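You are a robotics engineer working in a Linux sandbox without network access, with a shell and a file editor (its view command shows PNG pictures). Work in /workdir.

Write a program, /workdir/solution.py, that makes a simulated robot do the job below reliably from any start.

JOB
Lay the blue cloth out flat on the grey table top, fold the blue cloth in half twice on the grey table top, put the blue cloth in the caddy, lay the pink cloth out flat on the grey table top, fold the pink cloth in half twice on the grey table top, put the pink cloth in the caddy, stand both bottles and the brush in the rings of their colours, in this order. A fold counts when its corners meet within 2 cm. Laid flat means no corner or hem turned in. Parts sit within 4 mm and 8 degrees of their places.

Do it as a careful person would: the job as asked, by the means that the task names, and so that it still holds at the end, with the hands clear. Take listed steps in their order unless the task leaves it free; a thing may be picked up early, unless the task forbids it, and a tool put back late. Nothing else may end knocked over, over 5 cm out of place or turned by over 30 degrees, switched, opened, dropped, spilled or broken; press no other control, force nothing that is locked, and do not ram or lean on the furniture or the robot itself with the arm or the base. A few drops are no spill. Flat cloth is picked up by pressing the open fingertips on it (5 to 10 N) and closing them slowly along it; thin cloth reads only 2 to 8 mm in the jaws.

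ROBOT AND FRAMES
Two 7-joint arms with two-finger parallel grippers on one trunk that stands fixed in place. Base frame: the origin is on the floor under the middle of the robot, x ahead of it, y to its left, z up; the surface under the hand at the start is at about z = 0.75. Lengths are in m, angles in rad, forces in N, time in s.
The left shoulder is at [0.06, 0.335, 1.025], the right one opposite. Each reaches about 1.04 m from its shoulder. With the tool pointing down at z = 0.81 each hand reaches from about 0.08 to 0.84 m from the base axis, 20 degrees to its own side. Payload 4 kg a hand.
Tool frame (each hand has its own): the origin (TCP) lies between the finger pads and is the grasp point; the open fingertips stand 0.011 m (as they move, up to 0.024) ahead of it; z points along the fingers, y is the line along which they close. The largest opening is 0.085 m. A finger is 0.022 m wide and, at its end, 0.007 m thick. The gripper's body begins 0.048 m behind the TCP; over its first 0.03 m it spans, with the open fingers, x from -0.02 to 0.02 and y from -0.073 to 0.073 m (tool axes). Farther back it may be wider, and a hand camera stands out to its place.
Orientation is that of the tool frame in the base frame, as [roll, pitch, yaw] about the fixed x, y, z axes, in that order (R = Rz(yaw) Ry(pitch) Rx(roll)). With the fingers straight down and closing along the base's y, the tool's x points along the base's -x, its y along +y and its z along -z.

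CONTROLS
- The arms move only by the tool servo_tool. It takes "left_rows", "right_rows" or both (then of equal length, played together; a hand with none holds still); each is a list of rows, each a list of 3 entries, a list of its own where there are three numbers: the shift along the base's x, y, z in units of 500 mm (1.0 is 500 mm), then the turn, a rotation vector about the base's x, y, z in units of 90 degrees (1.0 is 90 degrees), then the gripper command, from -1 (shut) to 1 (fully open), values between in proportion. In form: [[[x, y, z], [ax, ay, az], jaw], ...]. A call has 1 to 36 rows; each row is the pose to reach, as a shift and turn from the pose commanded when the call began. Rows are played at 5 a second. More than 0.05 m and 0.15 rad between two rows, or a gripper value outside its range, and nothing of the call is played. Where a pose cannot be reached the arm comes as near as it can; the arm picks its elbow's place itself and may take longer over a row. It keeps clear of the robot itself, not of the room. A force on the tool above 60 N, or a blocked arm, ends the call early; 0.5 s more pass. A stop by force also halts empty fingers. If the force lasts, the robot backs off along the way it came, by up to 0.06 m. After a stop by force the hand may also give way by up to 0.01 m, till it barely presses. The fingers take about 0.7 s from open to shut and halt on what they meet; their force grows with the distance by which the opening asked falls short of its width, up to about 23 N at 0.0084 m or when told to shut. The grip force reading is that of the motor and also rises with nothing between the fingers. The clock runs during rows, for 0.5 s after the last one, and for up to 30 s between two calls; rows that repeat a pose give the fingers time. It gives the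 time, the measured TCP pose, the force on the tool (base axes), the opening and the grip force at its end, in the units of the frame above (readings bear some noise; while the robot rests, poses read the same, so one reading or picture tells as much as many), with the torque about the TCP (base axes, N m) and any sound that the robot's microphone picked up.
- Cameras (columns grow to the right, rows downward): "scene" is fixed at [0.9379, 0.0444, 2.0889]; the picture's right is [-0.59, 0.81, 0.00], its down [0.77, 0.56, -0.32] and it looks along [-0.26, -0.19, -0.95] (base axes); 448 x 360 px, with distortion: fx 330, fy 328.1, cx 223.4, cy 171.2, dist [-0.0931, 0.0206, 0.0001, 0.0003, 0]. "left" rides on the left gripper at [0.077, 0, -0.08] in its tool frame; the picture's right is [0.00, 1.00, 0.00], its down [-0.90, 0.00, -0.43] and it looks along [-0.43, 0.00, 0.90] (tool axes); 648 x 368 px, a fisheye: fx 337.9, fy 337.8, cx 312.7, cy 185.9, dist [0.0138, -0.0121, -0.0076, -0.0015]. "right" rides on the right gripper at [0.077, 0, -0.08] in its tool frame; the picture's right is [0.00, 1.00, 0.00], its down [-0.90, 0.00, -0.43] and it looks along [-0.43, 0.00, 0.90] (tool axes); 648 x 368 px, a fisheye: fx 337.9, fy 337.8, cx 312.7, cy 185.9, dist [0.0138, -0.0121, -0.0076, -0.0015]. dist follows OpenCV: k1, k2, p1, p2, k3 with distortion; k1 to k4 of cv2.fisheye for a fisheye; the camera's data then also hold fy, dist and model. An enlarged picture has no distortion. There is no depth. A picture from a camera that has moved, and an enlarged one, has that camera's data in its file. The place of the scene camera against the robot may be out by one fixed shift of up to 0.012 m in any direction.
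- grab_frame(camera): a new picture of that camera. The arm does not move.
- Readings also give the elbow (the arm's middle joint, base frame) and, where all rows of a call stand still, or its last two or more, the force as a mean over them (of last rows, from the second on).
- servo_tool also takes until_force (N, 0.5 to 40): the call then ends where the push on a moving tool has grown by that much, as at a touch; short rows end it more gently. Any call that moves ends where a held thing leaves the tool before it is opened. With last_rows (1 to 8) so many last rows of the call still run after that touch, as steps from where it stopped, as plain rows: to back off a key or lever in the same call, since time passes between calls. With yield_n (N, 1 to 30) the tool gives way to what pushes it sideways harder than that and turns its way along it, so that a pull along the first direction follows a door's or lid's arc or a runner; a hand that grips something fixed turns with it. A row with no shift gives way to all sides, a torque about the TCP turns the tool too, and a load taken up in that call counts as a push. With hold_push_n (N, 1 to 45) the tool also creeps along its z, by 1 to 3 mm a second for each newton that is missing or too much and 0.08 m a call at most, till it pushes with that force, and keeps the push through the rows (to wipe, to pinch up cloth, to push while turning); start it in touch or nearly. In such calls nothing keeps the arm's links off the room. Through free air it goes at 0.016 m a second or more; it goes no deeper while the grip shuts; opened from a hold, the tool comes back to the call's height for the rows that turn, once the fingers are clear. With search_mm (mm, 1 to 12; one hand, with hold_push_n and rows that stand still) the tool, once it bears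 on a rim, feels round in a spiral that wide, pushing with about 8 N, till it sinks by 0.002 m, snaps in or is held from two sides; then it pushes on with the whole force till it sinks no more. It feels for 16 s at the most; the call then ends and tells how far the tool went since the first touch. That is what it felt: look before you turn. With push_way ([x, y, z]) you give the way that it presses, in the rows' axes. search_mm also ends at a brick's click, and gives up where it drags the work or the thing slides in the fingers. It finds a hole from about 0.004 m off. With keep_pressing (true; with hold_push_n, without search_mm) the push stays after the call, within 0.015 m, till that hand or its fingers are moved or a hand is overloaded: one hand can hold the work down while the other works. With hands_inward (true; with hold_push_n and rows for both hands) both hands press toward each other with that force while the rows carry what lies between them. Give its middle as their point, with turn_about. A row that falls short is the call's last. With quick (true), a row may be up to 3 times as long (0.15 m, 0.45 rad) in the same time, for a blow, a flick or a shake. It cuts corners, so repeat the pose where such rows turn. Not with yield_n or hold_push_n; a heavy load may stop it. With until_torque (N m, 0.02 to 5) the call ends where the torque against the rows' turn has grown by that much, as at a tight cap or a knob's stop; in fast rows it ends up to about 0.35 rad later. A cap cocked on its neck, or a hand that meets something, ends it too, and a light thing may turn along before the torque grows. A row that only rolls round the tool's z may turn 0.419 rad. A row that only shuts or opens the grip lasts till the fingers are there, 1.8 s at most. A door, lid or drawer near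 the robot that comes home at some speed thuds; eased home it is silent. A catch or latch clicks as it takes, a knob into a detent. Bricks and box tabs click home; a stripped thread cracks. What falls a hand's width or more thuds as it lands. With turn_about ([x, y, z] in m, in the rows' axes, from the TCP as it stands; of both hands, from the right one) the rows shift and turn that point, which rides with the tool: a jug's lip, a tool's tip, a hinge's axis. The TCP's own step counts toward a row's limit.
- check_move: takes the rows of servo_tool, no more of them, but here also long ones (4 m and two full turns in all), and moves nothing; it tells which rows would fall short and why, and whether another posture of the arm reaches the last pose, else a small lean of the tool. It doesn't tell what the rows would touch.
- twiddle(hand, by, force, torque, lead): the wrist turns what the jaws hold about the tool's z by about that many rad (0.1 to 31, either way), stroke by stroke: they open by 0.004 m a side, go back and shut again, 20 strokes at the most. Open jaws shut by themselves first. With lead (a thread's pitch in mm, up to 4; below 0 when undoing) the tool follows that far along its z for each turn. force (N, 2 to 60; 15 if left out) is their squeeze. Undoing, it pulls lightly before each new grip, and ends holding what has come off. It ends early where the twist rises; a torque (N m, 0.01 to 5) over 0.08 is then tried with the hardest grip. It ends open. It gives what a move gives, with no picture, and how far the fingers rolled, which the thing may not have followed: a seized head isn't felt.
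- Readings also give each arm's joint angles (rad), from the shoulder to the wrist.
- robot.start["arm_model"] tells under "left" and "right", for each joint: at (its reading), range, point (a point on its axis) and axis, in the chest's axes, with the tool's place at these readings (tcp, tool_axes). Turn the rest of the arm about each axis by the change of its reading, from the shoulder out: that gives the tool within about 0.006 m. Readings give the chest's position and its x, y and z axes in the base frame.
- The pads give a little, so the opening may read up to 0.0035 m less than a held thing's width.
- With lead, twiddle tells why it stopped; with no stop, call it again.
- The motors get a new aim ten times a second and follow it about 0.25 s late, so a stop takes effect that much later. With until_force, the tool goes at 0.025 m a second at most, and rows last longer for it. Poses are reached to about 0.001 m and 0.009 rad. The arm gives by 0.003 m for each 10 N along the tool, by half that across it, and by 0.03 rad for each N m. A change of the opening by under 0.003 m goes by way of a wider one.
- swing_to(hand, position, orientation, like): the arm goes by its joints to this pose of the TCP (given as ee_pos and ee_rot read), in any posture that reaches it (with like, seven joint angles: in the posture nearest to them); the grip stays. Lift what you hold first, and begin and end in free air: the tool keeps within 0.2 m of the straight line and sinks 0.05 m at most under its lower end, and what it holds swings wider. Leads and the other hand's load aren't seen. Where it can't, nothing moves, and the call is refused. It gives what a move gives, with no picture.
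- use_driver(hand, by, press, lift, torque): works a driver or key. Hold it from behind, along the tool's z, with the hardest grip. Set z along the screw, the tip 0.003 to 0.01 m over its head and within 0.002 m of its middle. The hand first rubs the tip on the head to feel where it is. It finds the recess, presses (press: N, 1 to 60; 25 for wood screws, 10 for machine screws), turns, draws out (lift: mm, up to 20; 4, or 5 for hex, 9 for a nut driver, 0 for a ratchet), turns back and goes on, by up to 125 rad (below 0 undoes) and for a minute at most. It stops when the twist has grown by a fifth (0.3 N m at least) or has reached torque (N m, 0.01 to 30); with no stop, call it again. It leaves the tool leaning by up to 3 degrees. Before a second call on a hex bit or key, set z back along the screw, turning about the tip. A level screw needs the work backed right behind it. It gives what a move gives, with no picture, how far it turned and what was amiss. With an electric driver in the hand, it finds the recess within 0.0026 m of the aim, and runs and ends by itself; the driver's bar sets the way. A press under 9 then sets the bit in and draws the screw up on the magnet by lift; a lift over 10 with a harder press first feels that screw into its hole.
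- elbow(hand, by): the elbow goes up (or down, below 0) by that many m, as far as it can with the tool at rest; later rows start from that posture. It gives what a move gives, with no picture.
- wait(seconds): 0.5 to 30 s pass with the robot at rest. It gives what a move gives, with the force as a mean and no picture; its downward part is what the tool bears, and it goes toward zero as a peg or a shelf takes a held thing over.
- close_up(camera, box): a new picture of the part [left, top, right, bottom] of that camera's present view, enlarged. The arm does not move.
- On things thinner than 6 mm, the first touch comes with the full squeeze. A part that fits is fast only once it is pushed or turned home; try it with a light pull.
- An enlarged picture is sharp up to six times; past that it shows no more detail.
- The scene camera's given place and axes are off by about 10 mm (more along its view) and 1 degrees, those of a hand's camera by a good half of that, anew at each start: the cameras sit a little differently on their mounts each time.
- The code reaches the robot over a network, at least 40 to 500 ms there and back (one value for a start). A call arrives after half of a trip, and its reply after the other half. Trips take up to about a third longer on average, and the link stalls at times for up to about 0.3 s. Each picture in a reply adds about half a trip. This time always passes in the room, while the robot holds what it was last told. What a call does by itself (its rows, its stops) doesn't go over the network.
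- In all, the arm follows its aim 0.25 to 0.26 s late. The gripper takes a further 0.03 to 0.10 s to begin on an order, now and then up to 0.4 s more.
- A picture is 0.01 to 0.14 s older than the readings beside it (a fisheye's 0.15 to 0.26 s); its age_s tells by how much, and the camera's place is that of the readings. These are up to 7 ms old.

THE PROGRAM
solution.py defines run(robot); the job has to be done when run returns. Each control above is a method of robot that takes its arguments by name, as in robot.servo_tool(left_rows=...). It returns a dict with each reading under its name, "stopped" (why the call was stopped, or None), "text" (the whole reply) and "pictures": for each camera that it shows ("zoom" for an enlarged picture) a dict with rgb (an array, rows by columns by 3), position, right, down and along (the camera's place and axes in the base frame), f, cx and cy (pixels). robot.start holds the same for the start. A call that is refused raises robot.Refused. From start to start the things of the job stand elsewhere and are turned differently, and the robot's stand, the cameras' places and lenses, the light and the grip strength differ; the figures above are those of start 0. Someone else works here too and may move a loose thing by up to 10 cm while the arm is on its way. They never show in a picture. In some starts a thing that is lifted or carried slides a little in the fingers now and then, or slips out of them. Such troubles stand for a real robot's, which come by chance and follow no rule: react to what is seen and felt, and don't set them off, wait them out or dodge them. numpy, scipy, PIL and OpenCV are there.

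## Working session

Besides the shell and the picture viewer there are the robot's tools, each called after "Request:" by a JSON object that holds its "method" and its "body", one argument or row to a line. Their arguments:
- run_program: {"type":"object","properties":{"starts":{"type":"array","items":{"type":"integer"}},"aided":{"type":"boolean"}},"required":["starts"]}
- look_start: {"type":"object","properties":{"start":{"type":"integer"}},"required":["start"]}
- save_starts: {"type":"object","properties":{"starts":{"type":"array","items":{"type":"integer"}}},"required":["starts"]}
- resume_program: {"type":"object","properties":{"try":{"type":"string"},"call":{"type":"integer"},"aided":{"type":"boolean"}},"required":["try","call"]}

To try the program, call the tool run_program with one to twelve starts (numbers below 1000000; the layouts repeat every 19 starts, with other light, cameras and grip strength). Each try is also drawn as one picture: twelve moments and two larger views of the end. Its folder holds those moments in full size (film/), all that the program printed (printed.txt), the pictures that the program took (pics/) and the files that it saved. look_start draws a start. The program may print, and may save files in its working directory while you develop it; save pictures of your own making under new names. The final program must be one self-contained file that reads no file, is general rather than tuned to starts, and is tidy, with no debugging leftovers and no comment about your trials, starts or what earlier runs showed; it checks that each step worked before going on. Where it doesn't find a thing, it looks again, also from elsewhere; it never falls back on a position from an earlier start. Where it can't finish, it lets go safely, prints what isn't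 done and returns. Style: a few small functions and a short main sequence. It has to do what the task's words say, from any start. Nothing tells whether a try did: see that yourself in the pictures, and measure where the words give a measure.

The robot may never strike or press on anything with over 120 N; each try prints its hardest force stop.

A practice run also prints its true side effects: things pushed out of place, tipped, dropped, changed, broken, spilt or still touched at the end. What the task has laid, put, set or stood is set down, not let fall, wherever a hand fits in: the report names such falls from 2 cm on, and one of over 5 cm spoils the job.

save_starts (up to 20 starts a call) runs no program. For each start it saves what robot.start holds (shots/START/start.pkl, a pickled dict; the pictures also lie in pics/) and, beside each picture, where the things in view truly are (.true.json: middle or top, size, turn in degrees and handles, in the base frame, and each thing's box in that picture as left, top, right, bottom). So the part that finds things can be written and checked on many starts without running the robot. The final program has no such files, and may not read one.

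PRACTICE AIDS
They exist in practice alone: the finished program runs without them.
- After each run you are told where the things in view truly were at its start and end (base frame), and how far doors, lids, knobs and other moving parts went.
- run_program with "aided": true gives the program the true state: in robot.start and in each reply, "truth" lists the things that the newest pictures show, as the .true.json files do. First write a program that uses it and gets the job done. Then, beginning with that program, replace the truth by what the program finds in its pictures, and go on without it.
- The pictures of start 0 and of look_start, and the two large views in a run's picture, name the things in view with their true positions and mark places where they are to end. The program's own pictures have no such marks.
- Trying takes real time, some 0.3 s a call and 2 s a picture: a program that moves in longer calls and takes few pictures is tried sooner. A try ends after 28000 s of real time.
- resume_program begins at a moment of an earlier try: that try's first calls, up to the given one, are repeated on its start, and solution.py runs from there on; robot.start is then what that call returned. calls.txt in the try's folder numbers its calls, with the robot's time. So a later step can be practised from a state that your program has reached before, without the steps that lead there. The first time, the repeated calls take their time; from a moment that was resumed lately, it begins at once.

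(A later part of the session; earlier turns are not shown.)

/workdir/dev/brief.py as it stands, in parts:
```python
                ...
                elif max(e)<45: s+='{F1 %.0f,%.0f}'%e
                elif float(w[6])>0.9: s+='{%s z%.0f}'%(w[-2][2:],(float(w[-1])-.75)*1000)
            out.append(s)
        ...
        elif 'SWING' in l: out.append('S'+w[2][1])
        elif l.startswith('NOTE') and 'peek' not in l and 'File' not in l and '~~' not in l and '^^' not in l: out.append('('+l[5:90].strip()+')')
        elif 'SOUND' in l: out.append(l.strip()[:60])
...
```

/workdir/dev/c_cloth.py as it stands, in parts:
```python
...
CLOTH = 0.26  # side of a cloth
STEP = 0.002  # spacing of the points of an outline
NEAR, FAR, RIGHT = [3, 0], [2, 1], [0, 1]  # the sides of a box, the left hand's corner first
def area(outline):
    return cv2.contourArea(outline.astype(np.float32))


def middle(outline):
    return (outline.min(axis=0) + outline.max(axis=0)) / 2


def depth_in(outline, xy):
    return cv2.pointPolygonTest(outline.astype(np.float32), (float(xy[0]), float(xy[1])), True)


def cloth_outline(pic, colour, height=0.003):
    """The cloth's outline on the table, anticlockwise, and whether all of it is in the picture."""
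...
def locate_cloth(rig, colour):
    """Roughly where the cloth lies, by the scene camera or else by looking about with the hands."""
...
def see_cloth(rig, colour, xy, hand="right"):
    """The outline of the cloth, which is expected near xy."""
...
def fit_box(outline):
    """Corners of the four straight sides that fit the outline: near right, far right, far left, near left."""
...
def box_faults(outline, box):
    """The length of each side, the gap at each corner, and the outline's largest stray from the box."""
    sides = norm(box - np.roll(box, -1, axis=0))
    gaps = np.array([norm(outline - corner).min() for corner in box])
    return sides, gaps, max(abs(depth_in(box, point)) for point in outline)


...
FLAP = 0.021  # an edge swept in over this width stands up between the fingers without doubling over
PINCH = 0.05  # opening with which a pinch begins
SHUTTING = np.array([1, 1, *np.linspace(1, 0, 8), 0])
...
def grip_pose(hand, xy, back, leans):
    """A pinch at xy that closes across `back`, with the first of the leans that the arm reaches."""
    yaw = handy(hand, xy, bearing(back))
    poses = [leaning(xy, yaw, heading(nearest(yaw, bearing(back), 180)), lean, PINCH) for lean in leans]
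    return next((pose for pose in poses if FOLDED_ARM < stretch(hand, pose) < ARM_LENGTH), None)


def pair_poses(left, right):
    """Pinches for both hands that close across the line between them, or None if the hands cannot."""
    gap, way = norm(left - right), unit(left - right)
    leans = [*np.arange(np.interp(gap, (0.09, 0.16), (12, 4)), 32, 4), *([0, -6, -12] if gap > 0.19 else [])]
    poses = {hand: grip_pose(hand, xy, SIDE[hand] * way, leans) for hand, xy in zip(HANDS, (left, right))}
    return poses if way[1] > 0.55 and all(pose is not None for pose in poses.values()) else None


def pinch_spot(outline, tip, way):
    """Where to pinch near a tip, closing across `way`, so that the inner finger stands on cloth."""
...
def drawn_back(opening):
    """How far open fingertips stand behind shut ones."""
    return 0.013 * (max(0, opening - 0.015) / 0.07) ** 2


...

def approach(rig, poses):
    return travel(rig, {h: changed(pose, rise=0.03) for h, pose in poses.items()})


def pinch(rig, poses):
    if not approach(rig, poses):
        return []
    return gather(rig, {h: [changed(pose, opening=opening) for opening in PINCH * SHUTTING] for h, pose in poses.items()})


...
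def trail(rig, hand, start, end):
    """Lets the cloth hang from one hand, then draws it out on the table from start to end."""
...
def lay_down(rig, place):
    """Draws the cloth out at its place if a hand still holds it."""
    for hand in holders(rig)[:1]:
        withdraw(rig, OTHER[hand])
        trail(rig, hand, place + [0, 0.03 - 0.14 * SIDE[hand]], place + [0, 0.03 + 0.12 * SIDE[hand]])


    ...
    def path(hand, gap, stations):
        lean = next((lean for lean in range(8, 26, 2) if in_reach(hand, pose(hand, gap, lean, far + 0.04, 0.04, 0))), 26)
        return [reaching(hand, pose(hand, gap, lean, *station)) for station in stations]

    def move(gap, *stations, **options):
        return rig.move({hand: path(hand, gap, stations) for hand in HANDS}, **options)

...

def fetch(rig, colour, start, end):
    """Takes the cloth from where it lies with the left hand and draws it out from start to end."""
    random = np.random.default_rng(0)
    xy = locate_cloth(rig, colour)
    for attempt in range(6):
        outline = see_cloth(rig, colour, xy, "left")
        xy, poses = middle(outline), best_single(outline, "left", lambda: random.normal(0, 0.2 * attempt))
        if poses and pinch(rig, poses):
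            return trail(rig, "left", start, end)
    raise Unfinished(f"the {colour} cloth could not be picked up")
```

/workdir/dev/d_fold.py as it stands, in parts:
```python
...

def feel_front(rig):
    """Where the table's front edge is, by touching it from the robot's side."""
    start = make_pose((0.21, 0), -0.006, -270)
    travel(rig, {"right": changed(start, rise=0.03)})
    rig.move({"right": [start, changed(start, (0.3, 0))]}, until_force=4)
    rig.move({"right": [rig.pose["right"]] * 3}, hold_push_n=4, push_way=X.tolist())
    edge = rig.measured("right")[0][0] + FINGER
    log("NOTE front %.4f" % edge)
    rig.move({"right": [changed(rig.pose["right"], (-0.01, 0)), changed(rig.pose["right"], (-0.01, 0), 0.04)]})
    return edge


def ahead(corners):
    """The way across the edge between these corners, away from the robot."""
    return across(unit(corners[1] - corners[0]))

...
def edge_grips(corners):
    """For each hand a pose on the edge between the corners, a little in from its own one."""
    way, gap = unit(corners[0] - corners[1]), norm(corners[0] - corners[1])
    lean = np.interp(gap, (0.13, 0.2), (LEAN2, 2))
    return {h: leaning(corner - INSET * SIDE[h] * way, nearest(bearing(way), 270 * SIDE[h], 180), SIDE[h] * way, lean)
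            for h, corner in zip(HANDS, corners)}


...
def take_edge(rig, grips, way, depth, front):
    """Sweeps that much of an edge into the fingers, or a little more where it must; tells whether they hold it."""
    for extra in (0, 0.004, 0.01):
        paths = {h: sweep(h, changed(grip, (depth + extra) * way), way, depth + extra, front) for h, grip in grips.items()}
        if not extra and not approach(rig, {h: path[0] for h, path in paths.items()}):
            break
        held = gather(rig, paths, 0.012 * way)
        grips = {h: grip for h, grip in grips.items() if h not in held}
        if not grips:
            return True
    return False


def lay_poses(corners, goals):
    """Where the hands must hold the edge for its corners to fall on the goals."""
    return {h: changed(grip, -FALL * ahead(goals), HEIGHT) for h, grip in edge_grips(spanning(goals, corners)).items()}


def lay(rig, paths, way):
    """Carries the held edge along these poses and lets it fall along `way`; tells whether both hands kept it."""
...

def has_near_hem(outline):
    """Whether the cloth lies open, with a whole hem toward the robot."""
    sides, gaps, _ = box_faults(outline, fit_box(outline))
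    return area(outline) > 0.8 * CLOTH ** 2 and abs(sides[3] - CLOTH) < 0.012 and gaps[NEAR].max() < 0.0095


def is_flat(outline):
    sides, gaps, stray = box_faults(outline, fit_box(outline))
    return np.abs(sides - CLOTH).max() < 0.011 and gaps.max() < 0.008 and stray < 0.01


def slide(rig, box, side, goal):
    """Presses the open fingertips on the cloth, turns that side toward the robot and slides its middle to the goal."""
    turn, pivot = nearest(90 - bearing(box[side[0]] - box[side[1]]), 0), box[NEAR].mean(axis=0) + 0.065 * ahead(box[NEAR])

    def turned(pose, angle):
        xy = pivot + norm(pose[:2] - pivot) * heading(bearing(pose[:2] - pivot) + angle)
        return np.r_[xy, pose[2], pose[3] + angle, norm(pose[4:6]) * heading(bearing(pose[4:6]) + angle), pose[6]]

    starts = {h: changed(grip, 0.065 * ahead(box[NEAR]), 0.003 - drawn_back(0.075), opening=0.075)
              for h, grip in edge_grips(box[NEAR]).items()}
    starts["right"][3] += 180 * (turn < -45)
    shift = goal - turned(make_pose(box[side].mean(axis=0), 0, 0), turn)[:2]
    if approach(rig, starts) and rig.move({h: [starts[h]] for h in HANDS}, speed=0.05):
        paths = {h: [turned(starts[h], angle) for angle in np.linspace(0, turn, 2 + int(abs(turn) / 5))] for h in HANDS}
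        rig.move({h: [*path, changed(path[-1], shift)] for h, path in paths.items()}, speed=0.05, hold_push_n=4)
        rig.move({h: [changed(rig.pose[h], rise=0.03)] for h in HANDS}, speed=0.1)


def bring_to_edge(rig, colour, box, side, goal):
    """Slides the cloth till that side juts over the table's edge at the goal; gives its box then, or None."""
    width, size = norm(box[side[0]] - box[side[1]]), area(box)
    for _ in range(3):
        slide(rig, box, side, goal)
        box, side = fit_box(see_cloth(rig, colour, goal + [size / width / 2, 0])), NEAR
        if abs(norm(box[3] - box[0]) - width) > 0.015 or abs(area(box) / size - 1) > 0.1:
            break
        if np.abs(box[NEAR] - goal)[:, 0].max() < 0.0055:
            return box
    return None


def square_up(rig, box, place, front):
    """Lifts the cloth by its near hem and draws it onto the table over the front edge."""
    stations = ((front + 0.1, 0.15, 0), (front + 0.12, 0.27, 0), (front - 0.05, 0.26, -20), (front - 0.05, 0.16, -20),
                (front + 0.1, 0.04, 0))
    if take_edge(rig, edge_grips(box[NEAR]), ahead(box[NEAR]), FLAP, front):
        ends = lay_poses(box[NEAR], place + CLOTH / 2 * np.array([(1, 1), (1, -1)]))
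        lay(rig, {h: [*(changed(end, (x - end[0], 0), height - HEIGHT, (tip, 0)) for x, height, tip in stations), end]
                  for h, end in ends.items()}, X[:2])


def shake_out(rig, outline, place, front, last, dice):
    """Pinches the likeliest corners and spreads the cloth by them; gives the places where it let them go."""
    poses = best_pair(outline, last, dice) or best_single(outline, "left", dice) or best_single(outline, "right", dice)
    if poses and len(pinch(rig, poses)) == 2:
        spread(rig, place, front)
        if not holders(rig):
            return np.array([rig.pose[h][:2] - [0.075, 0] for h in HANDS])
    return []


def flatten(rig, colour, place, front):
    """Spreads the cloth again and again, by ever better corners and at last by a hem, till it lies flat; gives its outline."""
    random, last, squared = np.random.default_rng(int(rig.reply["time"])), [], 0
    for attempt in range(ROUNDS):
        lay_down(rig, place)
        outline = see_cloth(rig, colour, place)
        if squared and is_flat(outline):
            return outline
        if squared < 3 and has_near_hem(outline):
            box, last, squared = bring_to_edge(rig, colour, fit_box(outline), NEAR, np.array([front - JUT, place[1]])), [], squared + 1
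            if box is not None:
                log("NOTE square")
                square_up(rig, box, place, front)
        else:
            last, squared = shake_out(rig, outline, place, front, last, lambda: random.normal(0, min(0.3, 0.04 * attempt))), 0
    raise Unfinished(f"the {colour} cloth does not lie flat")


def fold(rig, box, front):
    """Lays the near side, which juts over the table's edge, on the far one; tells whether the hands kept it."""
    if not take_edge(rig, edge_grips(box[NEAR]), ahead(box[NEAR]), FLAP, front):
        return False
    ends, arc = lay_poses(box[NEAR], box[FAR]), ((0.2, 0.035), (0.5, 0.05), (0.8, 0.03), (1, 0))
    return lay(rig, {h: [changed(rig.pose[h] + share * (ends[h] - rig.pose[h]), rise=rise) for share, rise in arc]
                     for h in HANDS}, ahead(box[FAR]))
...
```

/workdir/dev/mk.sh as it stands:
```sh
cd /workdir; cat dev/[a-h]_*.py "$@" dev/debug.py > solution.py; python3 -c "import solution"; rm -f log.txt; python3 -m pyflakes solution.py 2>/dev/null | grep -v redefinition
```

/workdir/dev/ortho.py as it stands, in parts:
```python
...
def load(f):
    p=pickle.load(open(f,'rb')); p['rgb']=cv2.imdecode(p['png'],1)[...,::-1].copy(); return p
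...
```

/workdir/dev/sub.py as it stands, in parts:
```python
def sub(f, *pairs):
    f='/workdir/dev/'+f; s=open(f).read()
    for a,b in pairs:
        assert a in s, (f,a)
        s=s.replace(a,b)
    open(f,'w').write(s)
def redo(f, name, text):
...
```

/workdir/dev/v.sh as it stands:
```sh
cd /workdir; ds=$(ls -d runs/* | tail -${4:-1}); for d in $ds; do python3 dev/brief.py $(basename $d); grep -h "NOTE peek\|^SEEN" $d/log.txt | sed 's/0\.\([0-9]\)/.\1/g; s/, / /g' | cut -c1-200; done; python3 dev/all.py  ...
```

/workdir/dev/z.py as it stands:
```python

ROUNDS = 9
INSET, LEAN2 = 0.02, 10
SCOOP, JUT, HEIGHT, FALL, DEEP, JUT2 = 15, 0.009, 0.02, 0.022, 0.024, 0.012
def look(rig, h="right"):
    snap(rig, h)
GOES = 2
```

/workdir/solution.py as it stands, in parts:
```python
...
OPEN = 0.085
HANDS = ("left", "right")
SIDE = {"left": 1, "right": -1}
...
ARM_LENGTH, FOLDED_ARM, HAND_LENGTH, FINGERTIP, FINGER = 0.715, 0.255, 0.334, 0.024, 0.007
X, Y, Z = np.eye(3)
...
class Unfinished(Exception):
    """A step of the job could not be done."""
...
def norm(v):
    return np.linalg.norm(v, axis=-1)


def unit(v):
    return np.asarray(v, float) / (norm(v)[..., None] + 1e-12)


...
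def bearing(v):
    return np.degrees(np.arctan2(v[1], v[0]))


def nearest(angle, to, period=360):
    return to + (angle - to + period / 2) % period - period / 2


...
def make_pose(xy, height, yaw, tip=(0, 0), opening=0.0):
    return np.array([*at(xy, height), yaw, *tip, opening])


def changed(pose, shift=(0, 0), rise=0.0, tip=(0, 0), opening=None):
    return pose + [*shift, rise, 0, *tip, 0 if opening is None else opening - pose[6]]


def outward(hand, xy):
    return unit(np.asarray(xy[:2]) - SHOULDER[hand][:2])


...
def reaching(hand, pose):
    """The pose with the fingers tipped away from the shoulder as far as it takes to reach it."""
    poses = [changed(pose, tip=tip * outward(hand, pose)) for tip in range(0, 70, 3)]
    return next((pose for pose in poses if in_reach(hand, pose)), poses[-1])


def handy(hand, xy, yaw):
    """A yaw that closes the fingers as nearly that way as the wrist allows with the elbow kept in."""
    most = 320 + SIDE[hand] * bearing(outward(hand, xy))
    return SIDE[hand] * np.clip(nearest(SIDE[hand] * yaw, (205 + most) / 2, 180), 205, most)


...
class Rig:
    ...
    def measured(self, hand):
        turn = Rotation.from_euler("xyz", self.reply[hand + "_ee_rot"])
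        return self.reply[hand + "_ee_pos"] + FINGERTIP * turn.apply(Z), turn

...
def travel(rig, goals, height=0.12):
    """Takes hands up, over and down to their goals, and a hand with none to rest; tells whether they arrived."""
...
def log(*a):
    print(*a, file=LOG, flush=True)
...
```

View /workdir/pics/m.png

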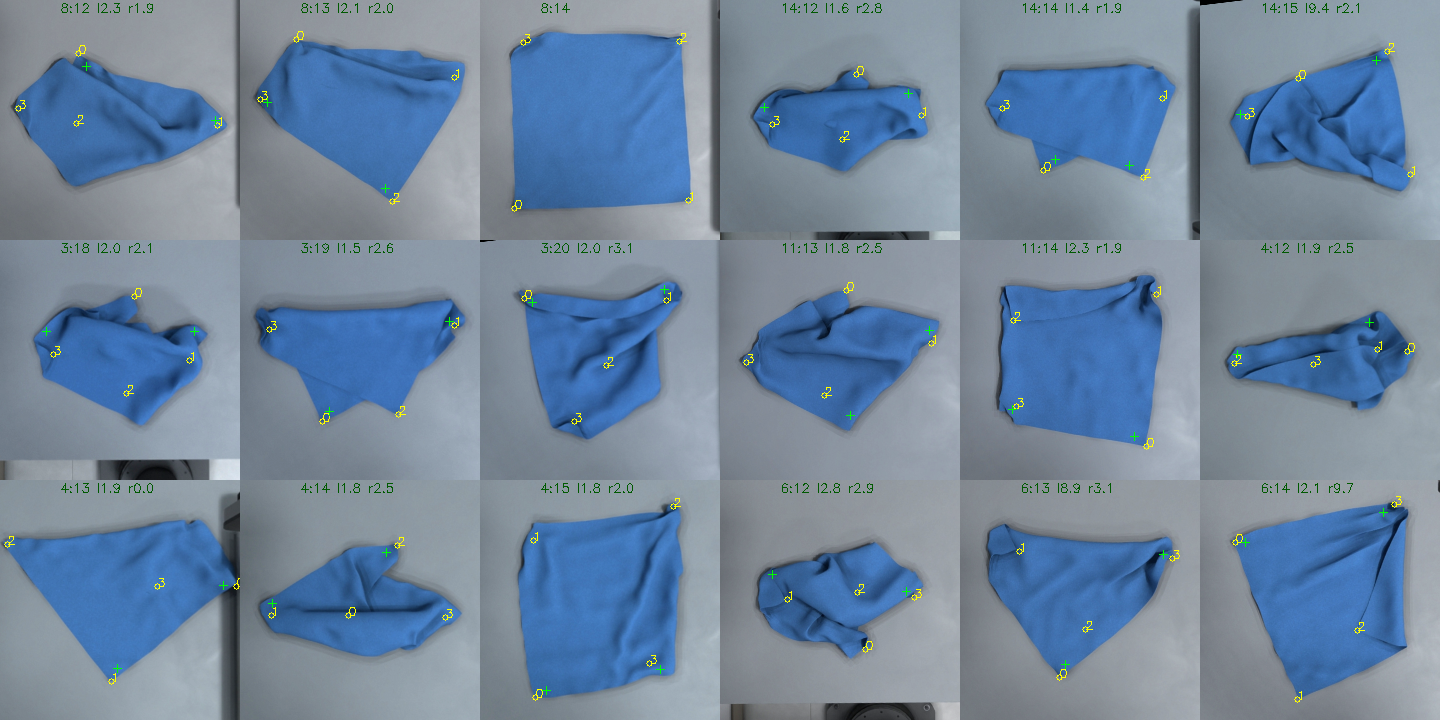

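```bash
cd /workdir; python3 - <<'E'
import sys; sys.path.insert(0,'dev')
from sub import *
redo('c_cloth.py','approach','''
def approach(rig, poses):
    """Brings hands just above these poses, by way of their rest if they must; tells whether they got there."""
    goals = {hand: changed(pose, rise=0.03) for hand, pose in poses.items()}
    return travel(rig, goals) or (travel(rig, {}) and travel(rig, goals))
''')
redo('c_cloth.py','tips','''
def tips(outline, least_y):
    """The outline's tips left of least_y: the index, the likeness to a corner (0 to 1) and the way into the cloth."""
    def angles(reach):
        back, ahead = (np.roll(outline, k, axis=0) - outline for k in (reach, -reach))
        return (bearing(back.T) - bearing(ahead.T)) % 360
    fine, plain, broad = angles(4), angles(9), angles(22)
    found = np.flatnonzero((plain == minimum_filter1d(plain, 17, mode="wrap")) & (plain < 145) & (outline[:, 1] > least_y))
    unlike = (np.maximum(0, fine - 105) / 35) ** 2 + ((plain - 88) / 40) ** 2 + ((broad - 88) / 35) ** 2
    into = unit(gaussian_filter1d(outline, 10, axis=0, mode="wrap") - outline)
    return [(i, 1 / (1 + unlike[i]), into[i]) for i in found]
''')
redo('c_cloth.py','pair_poses','''
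def pair_poses(spots, backs):
    """Pinches for both hands, the wrists leaning apart, or None if the hands cannot."""
    gap = norm(spots[0] - spots[1])
    leans = [*np.arange(np.interp(gap, (0.09, 0.16), (12, 4)), 32, 4), *([0, -6, -12] if gap > 0.19 else [])]
    poses = {hand: grip_pose(hand, xy, back, leans) for hand, xy, back in zip(HANDS, spots, backs)}
    return poses if all(pose is not None for pose in poses.values()) else None
''')
redo('c_cloth.py','best_single','''
def best_single(rig, outline, hand, dice):
    """A pinch for one hand across the likeliest corner within its reach."""
    centre = middle(outline)
    ranked = sorted(tips(outline, rig.between - ROOM), key=lambda tip: -tip[1] - 3 * norm(outline[tip[0]] - centre) - dice())
    for xy, way in [(outline[i] + 0.03 * into, into) for i, _, into in ranked] + [(centre, outward(hand, centre))]:
        pose = grip_pose(hand, xy, -way if way @ outward(hand, xy) > 0 else way, range(0, 25, 4))
        if pose is not None:
            return {hand: pose}
    return None
''')
redo('c_cloth.py','best_pair','''
def best_pair(rig, outline, last, dice):
    """Pinches at the two tips likeliest to be neighbouring corners, other than those held last."""
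    choices, found = [], sorted(tips(outline, rig.between - ROOM), key=lambda tip: -outline[tip[0], 1])
    for (i, first, a), (j, second, b) in itertools.combinations(found, 2):
        gap, abreast = norm(outline[i] - outline[j]), unit(outline[i] - outline[j])[1]
        if gap > 0.14 and abreast > 0.55:
            straight = gap / (STEP * min((j - i) % len(outline), (i - j) % len(outline)))
            again = sum(norm(last - outline[k]).min() < 0.06 for k in (i, j)) if len(last) else 0
            score = (first + second + 2 * straight + 1 / (1 + ((gap - 0.25) / 0.05) ** 2)
                     + 0.25 * abreast - 0.2 * again ** 2 + dice())
            choices.append((score, outline[i], outline[j], a, b))
    for _, left, right, a, b in sorted(choices, key=lambda choice: -choice[0]):
        way = unit(left - right)
        poses = VARIANT and norm(left - right) > 0.2 and pair_poses((left + 0.028 * a, right + 0.028 * b), (unit(0.3 * way - a), unit(-0.3 * way - b)))
        poses = poses or pair_poses((pinch_spot(outline, left, -way), pinch_spot(outline, right, way)), (way, -way))
        if poses:
            return poses
    return None
''')
redo('c_cloth.py','fetch','''
def fetch(rig, colour, start, end):
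    """Takes the cloth from where it lies and draws it out from start to end."""
    random = np.random.default_rng(0)
    xy = locate_cloth(rig, colour)
    hand = "left" if xy[1] > rig.between - ROOM else "right"
    for attempt in range(6):
        outline = see_cloth(rig, colour, xy, hand)
        xy, poses = middle(outline), best_single(rig, outline, hand, lambda: random.normal(0, 0.2 * attempt))
        if poses and pinch(rig, poses):
            return trail(rig, hand, *(start, end)[::SIDE[hand]])
    raise Unfinished(f"the {colour} cloth could not be picked up")
''')
sub('c_cloth.py',("PINCH = 0.05 ","ROOM = 0.16  # from the middle of the cloth's place to where the fingers would come too near the caddy\nPINCH = 0.05 "))
redo('d_fold.py','feel_front','''
def feel_front(rig):
    """Where the table's front edge is, by touching it from the robot's side."""
    for y in (-0.06, 0.02):
        start = make_pose((0.215, y), -0.006, -90)
        if approach(rig, {"right": start}):
            rig.move({"right": [start, changed(start, (0.3, 0))]}, until_force=4)
            rig.move({"right": [rig.pose["right"]] * 10}, hold_push_n=4, push_way=X.tolist())
            edge, push = rig.measured("right")[0][0] + FINGER - 0.001, -rig.reply["right_wrist_force"][0]
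            log("NOTE front %.4f %.1f" % (edge, push))
            rig.move({"right": [changed(rig.pose["right"], (-0.01, 0), rise) for rise in (0, 0.04)]})
            if push > 1.5:
                return edge
    raise Unfinished("the table's edge is not to be felt")
''')
redo('d_fold.py','has_near_hem','''
def best_hem(outline, dice):
    """The turn that brings the likeliest whole hem toward the robot, or None unless the cloth lies nearly open."""
    box = fit_box(outline)
    sides, gaps, _ = box_faults(outline, box)
    hems = []
    for i, bother in enumerate((0.012, 0.016, 0.012, 0)):
        ends = [i, (i + 1) % 4]
        bow = max(abs(depth_in(outline, xy)) for xy in np.linspace(*box[ends], 11)[2:-2])
        if abs(sides[i] - CLOTH) < 0.016 and gaps[ends].max() < 0.024 and bow < 0.006:
            hems.append((gaps[ends].sum() + abs(sides[i] - CLOTH) + bother + 0.03 * dice(), 90 - bearing(box[i] - box[ends[1]])))
    return nearest(min(hems)[1], 0) if hems and area(outline) > 0.75 * CLOTH ** 2 else None


def stroke_corners(rig, outline):
    """Strokes outward over the corners of an open cloth that are turned in; tells whether there were any."""
    box = fit_box(outline)
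    sides, gaps, _ = box_faults(outline, box)
    turned = np.flatnonzero((gaps > 0.008) & (gaps < 0.035) & (np.abs(sides - CLOTH).max() < 0.025))
    for i in turned:
        hand, way = HANDS[int(i < 2)], unit(box[i] - box.mean(axis=0))
        start, end = (reaching(hand, make_pose(box[i] + along * way, 0.003, handy(hand, box[i], bearing(way) + 90)))
                      for along in (-0.025 - 2 * gaps[i], 0.006))
        if end[1] > rig.between - ROOM and approach(rig, {hand: start}):
            log("NOTE stroke", i)
            rig.move({hand: [start, end, changed(end, rise=0.03)]}, speed=0.05)
    return len(turned) > 0


def twirl(rig, outline, place, turn):
    """Presses the open fingertips on the middle of the cloth and turns it, at its place."""
    start, end = (reaching("right", make_pose(xy, 0.003 - drawn_back(OPEN), -170 + angle / 2, opening=OPEN))
                  for xy, angle in ((middle(outline), -turn), (place + [0.02, 0], turn)))
    log("NOTE twirl %.0f" % turn)
    drag(rig, {"right": [start, end]})


def drag(rig, paths):
    """Presses lightly on the cloth at the first poses and draws it along the others."""
    if approach(rig, {h: path[0] for h, path in paths.items()}) and rig.move({h: path[:1] for h, path in paths.items()}, 0.05):
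        rig.move(paths, speed=0.05, hold_push_n=4)
        rig.move({h: [changed(rig.pose[h], rise=0.03)] for h in paths}, speed=0.1)
''')
sub('d_fold.py',('''    if approach(rig, starts) and rig.move({h: [starts[h]] for h in HANDS}, speed=0.05):
        paths = {h: [turned(starts[h], angle) for angle in np.linspace(0, turn, 2 + int(abs(turn) / 5))] for h in HANDS}
        rig.move({h: [*path, changed(path[-1], shift)] for h, path in paths.items()}, speed=0.05, hold_push_n=4)
        rig.move({h: [changed(rig.pose[h], rise=0.03)] for h in HANDS}, speed=0.1)''','''    paths = {h: [turned(starts[h], angle) for angle in np.linspace(0, turn, 2 + int(abs(turn) / 5))] for h in HANDS}
    drag(rig, {h: [*path, changed(path[-1], shift)] for h, path in paths.items()})'''),
("best_pair(outline, last, dice) or best_single(outline, \"left\", dice) or best_single(outline, \"right\", dice)","best_pair(rig, outline, last, dice) or best_single(rig, outline, \"left\", dice)"))
redo('d_fold.py','bring_to_edge','''
def bring_to_edge(rig, colour, box, side, goal):
    """Slides the cloth till that side juts over the table's edge at the goal; gives its box then, or None.

    A jutting side droops and looks shorter than it is, so its place is reckoned from the far side."""
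    width, depths = norm(box[side[0]] - box[side[1]]), norm(box[side] - box[np.subtract(side[::-1], 2)])
    for _ in range(3):
        slide(rig, box, side, goal)
        box, side = fit_box(see_cloth(rig, colour, goal + [depths.mean() / 2, 0])), NEAR
        hidden = depths - norm(box[NEAR] - box[FAR])
        if abs(norm(box[3] - box[0]) - width) > 0.015 or hidden.mean() > 0.02:
            break
        box[NEAR] -= np.clip(hidden.mean(), 0, 0.01) * ahead(box[NEAR])
        log("NOTE jut", *np.round(1000 * (goal - box[NEAR])[:, 0]).astype(int), "hid %.0f" % (1000 * hidden.mean()))
        if np.abs(box[NEAR] - goal)[:, 0].max() < 0.0055:
            return box
    return None
''')
redo('d_fold.py','square_up','''
def square_up(rig, colour, outline, place, front):
    """Lifts the cloth by its near hem and draws it onto the table over the front edge; tells whether that was done."""
    stations = ((front + 0.1, 0.15, 0), (front + 0.12, 0.27, 0), (front - 0.05, 0.26, -20), (front - 0.05, 0.16, -20),
                (front + 0.1, 0.04, 0))
    missing = np.interp(box_faults(outline, fit_box(outline))[1][NEAR], (0.007, 0.025), (0, 0.025))
    box = bring_to_edge(rig, colour, fit_box(outline), NEAR, np.array([front - JUT, place[1]]))
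    if box is None:
        return False
    log("NOTE square")
    corners = box[NEAR] + np.outer(missing * [-1, 1], Y[:2])
    ends = lay_poses(corners, place + CLOTH / 2 * np.array([(1, 1), (1, -1)]))
    paths = {h: [*(changed(end, (x - end[0], 0), height - HEIGHT, (tip, 0)) for x, height, tip in stations), end]
             for h, end in ends.items()}
    return take_edge(rig, edge_grips(corners), ahead(corners), FLAP, front) and lay(rig, paths, X[:2])
''')
redo('d_fold.py','flatten','''
def flatten(rig, colour, place, front):
    """Spreads the cloth again and again, by ever better corners and at last by a hem, till it lies flat; gives its outline."""
    def dice():
        return random.normal(0, min(0.3, 0.04 * attempt))

    random, last, hems, squared = np.random.default_rng(int(rig.reply["time"])), [], 0, False
    for attempt in range(ROUNDS):
        outline = see_cloth(rig, colour, place)
        if stroke_corners(rig, outline):
            outline = see_cloth(rig, colour, place)
        if squared and is_flat(outline):
            return outline
        turn = best_hem(outline, dice) if hems < 4 else None
        if turn is None:
            last, hems, squared = shake_out(rig, outline, place, front, last, dice), 0, False
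        else:
            if abs(turn) > 25:
                twirl(rig, outline, place, turn)
                outline = see_cloth(rig, colour, place)
            last, hems, squared = [], hems + 1, square_up(rig, colour, outline, place, front)
        lay_down(rig, place)
    raise Unfinished(f"the {colour} cloth does not lie flat")
''')
sub('m_main.py',("    try:\n","    global VARIANT\n    VARIANT = int(rig.reply['left_ee_pos'][0] * 1e4) % 2; log('NOTE variant', VARIANT)\n    try:\n"))
sub('z.py',("ROUNDS = 9","ROUNDS = 11"),("GOES = 2","GOES = 2"))
sub('brief.py',("s+='{%s z%.0f}'%(w[-2][2:],","s+='{%.0f z%.0f}'%(100*float(w[-2]),"),("out.append('('+l[5:90].strip()+')')","out.append('('+l[5:90].strip().replace('jut ','j').replace(' hid ','h')+')')"))
E
sh dev/mk.sh dev/z.py dev/m_main.py
cat > /tmp/t.py <<'E'
import sys,glob; sys.path[:0]=['/workdir','/workdir/dev']
import os; os.chdir('/tmp')
import solution as S, numpy as np, cv2
from ortho import load
class R: between=0
class Fake:
    pass
for s in (3,4,8,9,11,14):
    out=[]
    for f in sorted(glob.glob(f'/workdir/runs/065_start{s}/k*.pkl'))[11:]:
        p=load(f)
        if 'centre' not in p: continue
        o,_=S.cloth_outline(p,'blue'); R.between=p['centre'][1]; S.VARIANT=1
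        t=S.best_hem(o,lambda:0); bp=S.best_pair(R,o,[],lambda:0); b1=S.best_single(R,o,'left',lambda:0)
        out.append('%s:%s'%(f[-6:-4],'%.0f'%t if t is not None else ('p%.0f/%.0f'%(bp['left'][3],bp['right'][3]) if bp else 's' if b1 else '-')))
    print(s,*out)
E
python3 /tmp/t.py
```

```text
3 13:p303/-254 18:p260/-258 19:p297/-278 20:p236/-228 21:168 22:p244/-207 23:179 24:-0 25:-89 26:7
4 12:p272/-206 13:p241/-205 14:p265/-230 15:173 16:p282/-295 17:-3 18:-1 19:-90 20:-176 21:174
8 12:p206/-283 13:p267/-205 14:-2 15:0 16:-90 17:176 18:-179 19:180 20:4 21:-0 22:-91
9 11:p289/-291 12:83 13:84 14:86 15:85 16:84 17:7 18:-6
11 13:p205/-238 14:p289/-288 15:-84 16:-4 17:5 18:6 19:-0 20:4 21:0
14 12:p271/-236 14:p266/-274 15:p273/-214 16:-9 17:-0 18:-180 19:-85 20:p227/-265 21:p247/-226 22:-5 23:1
```

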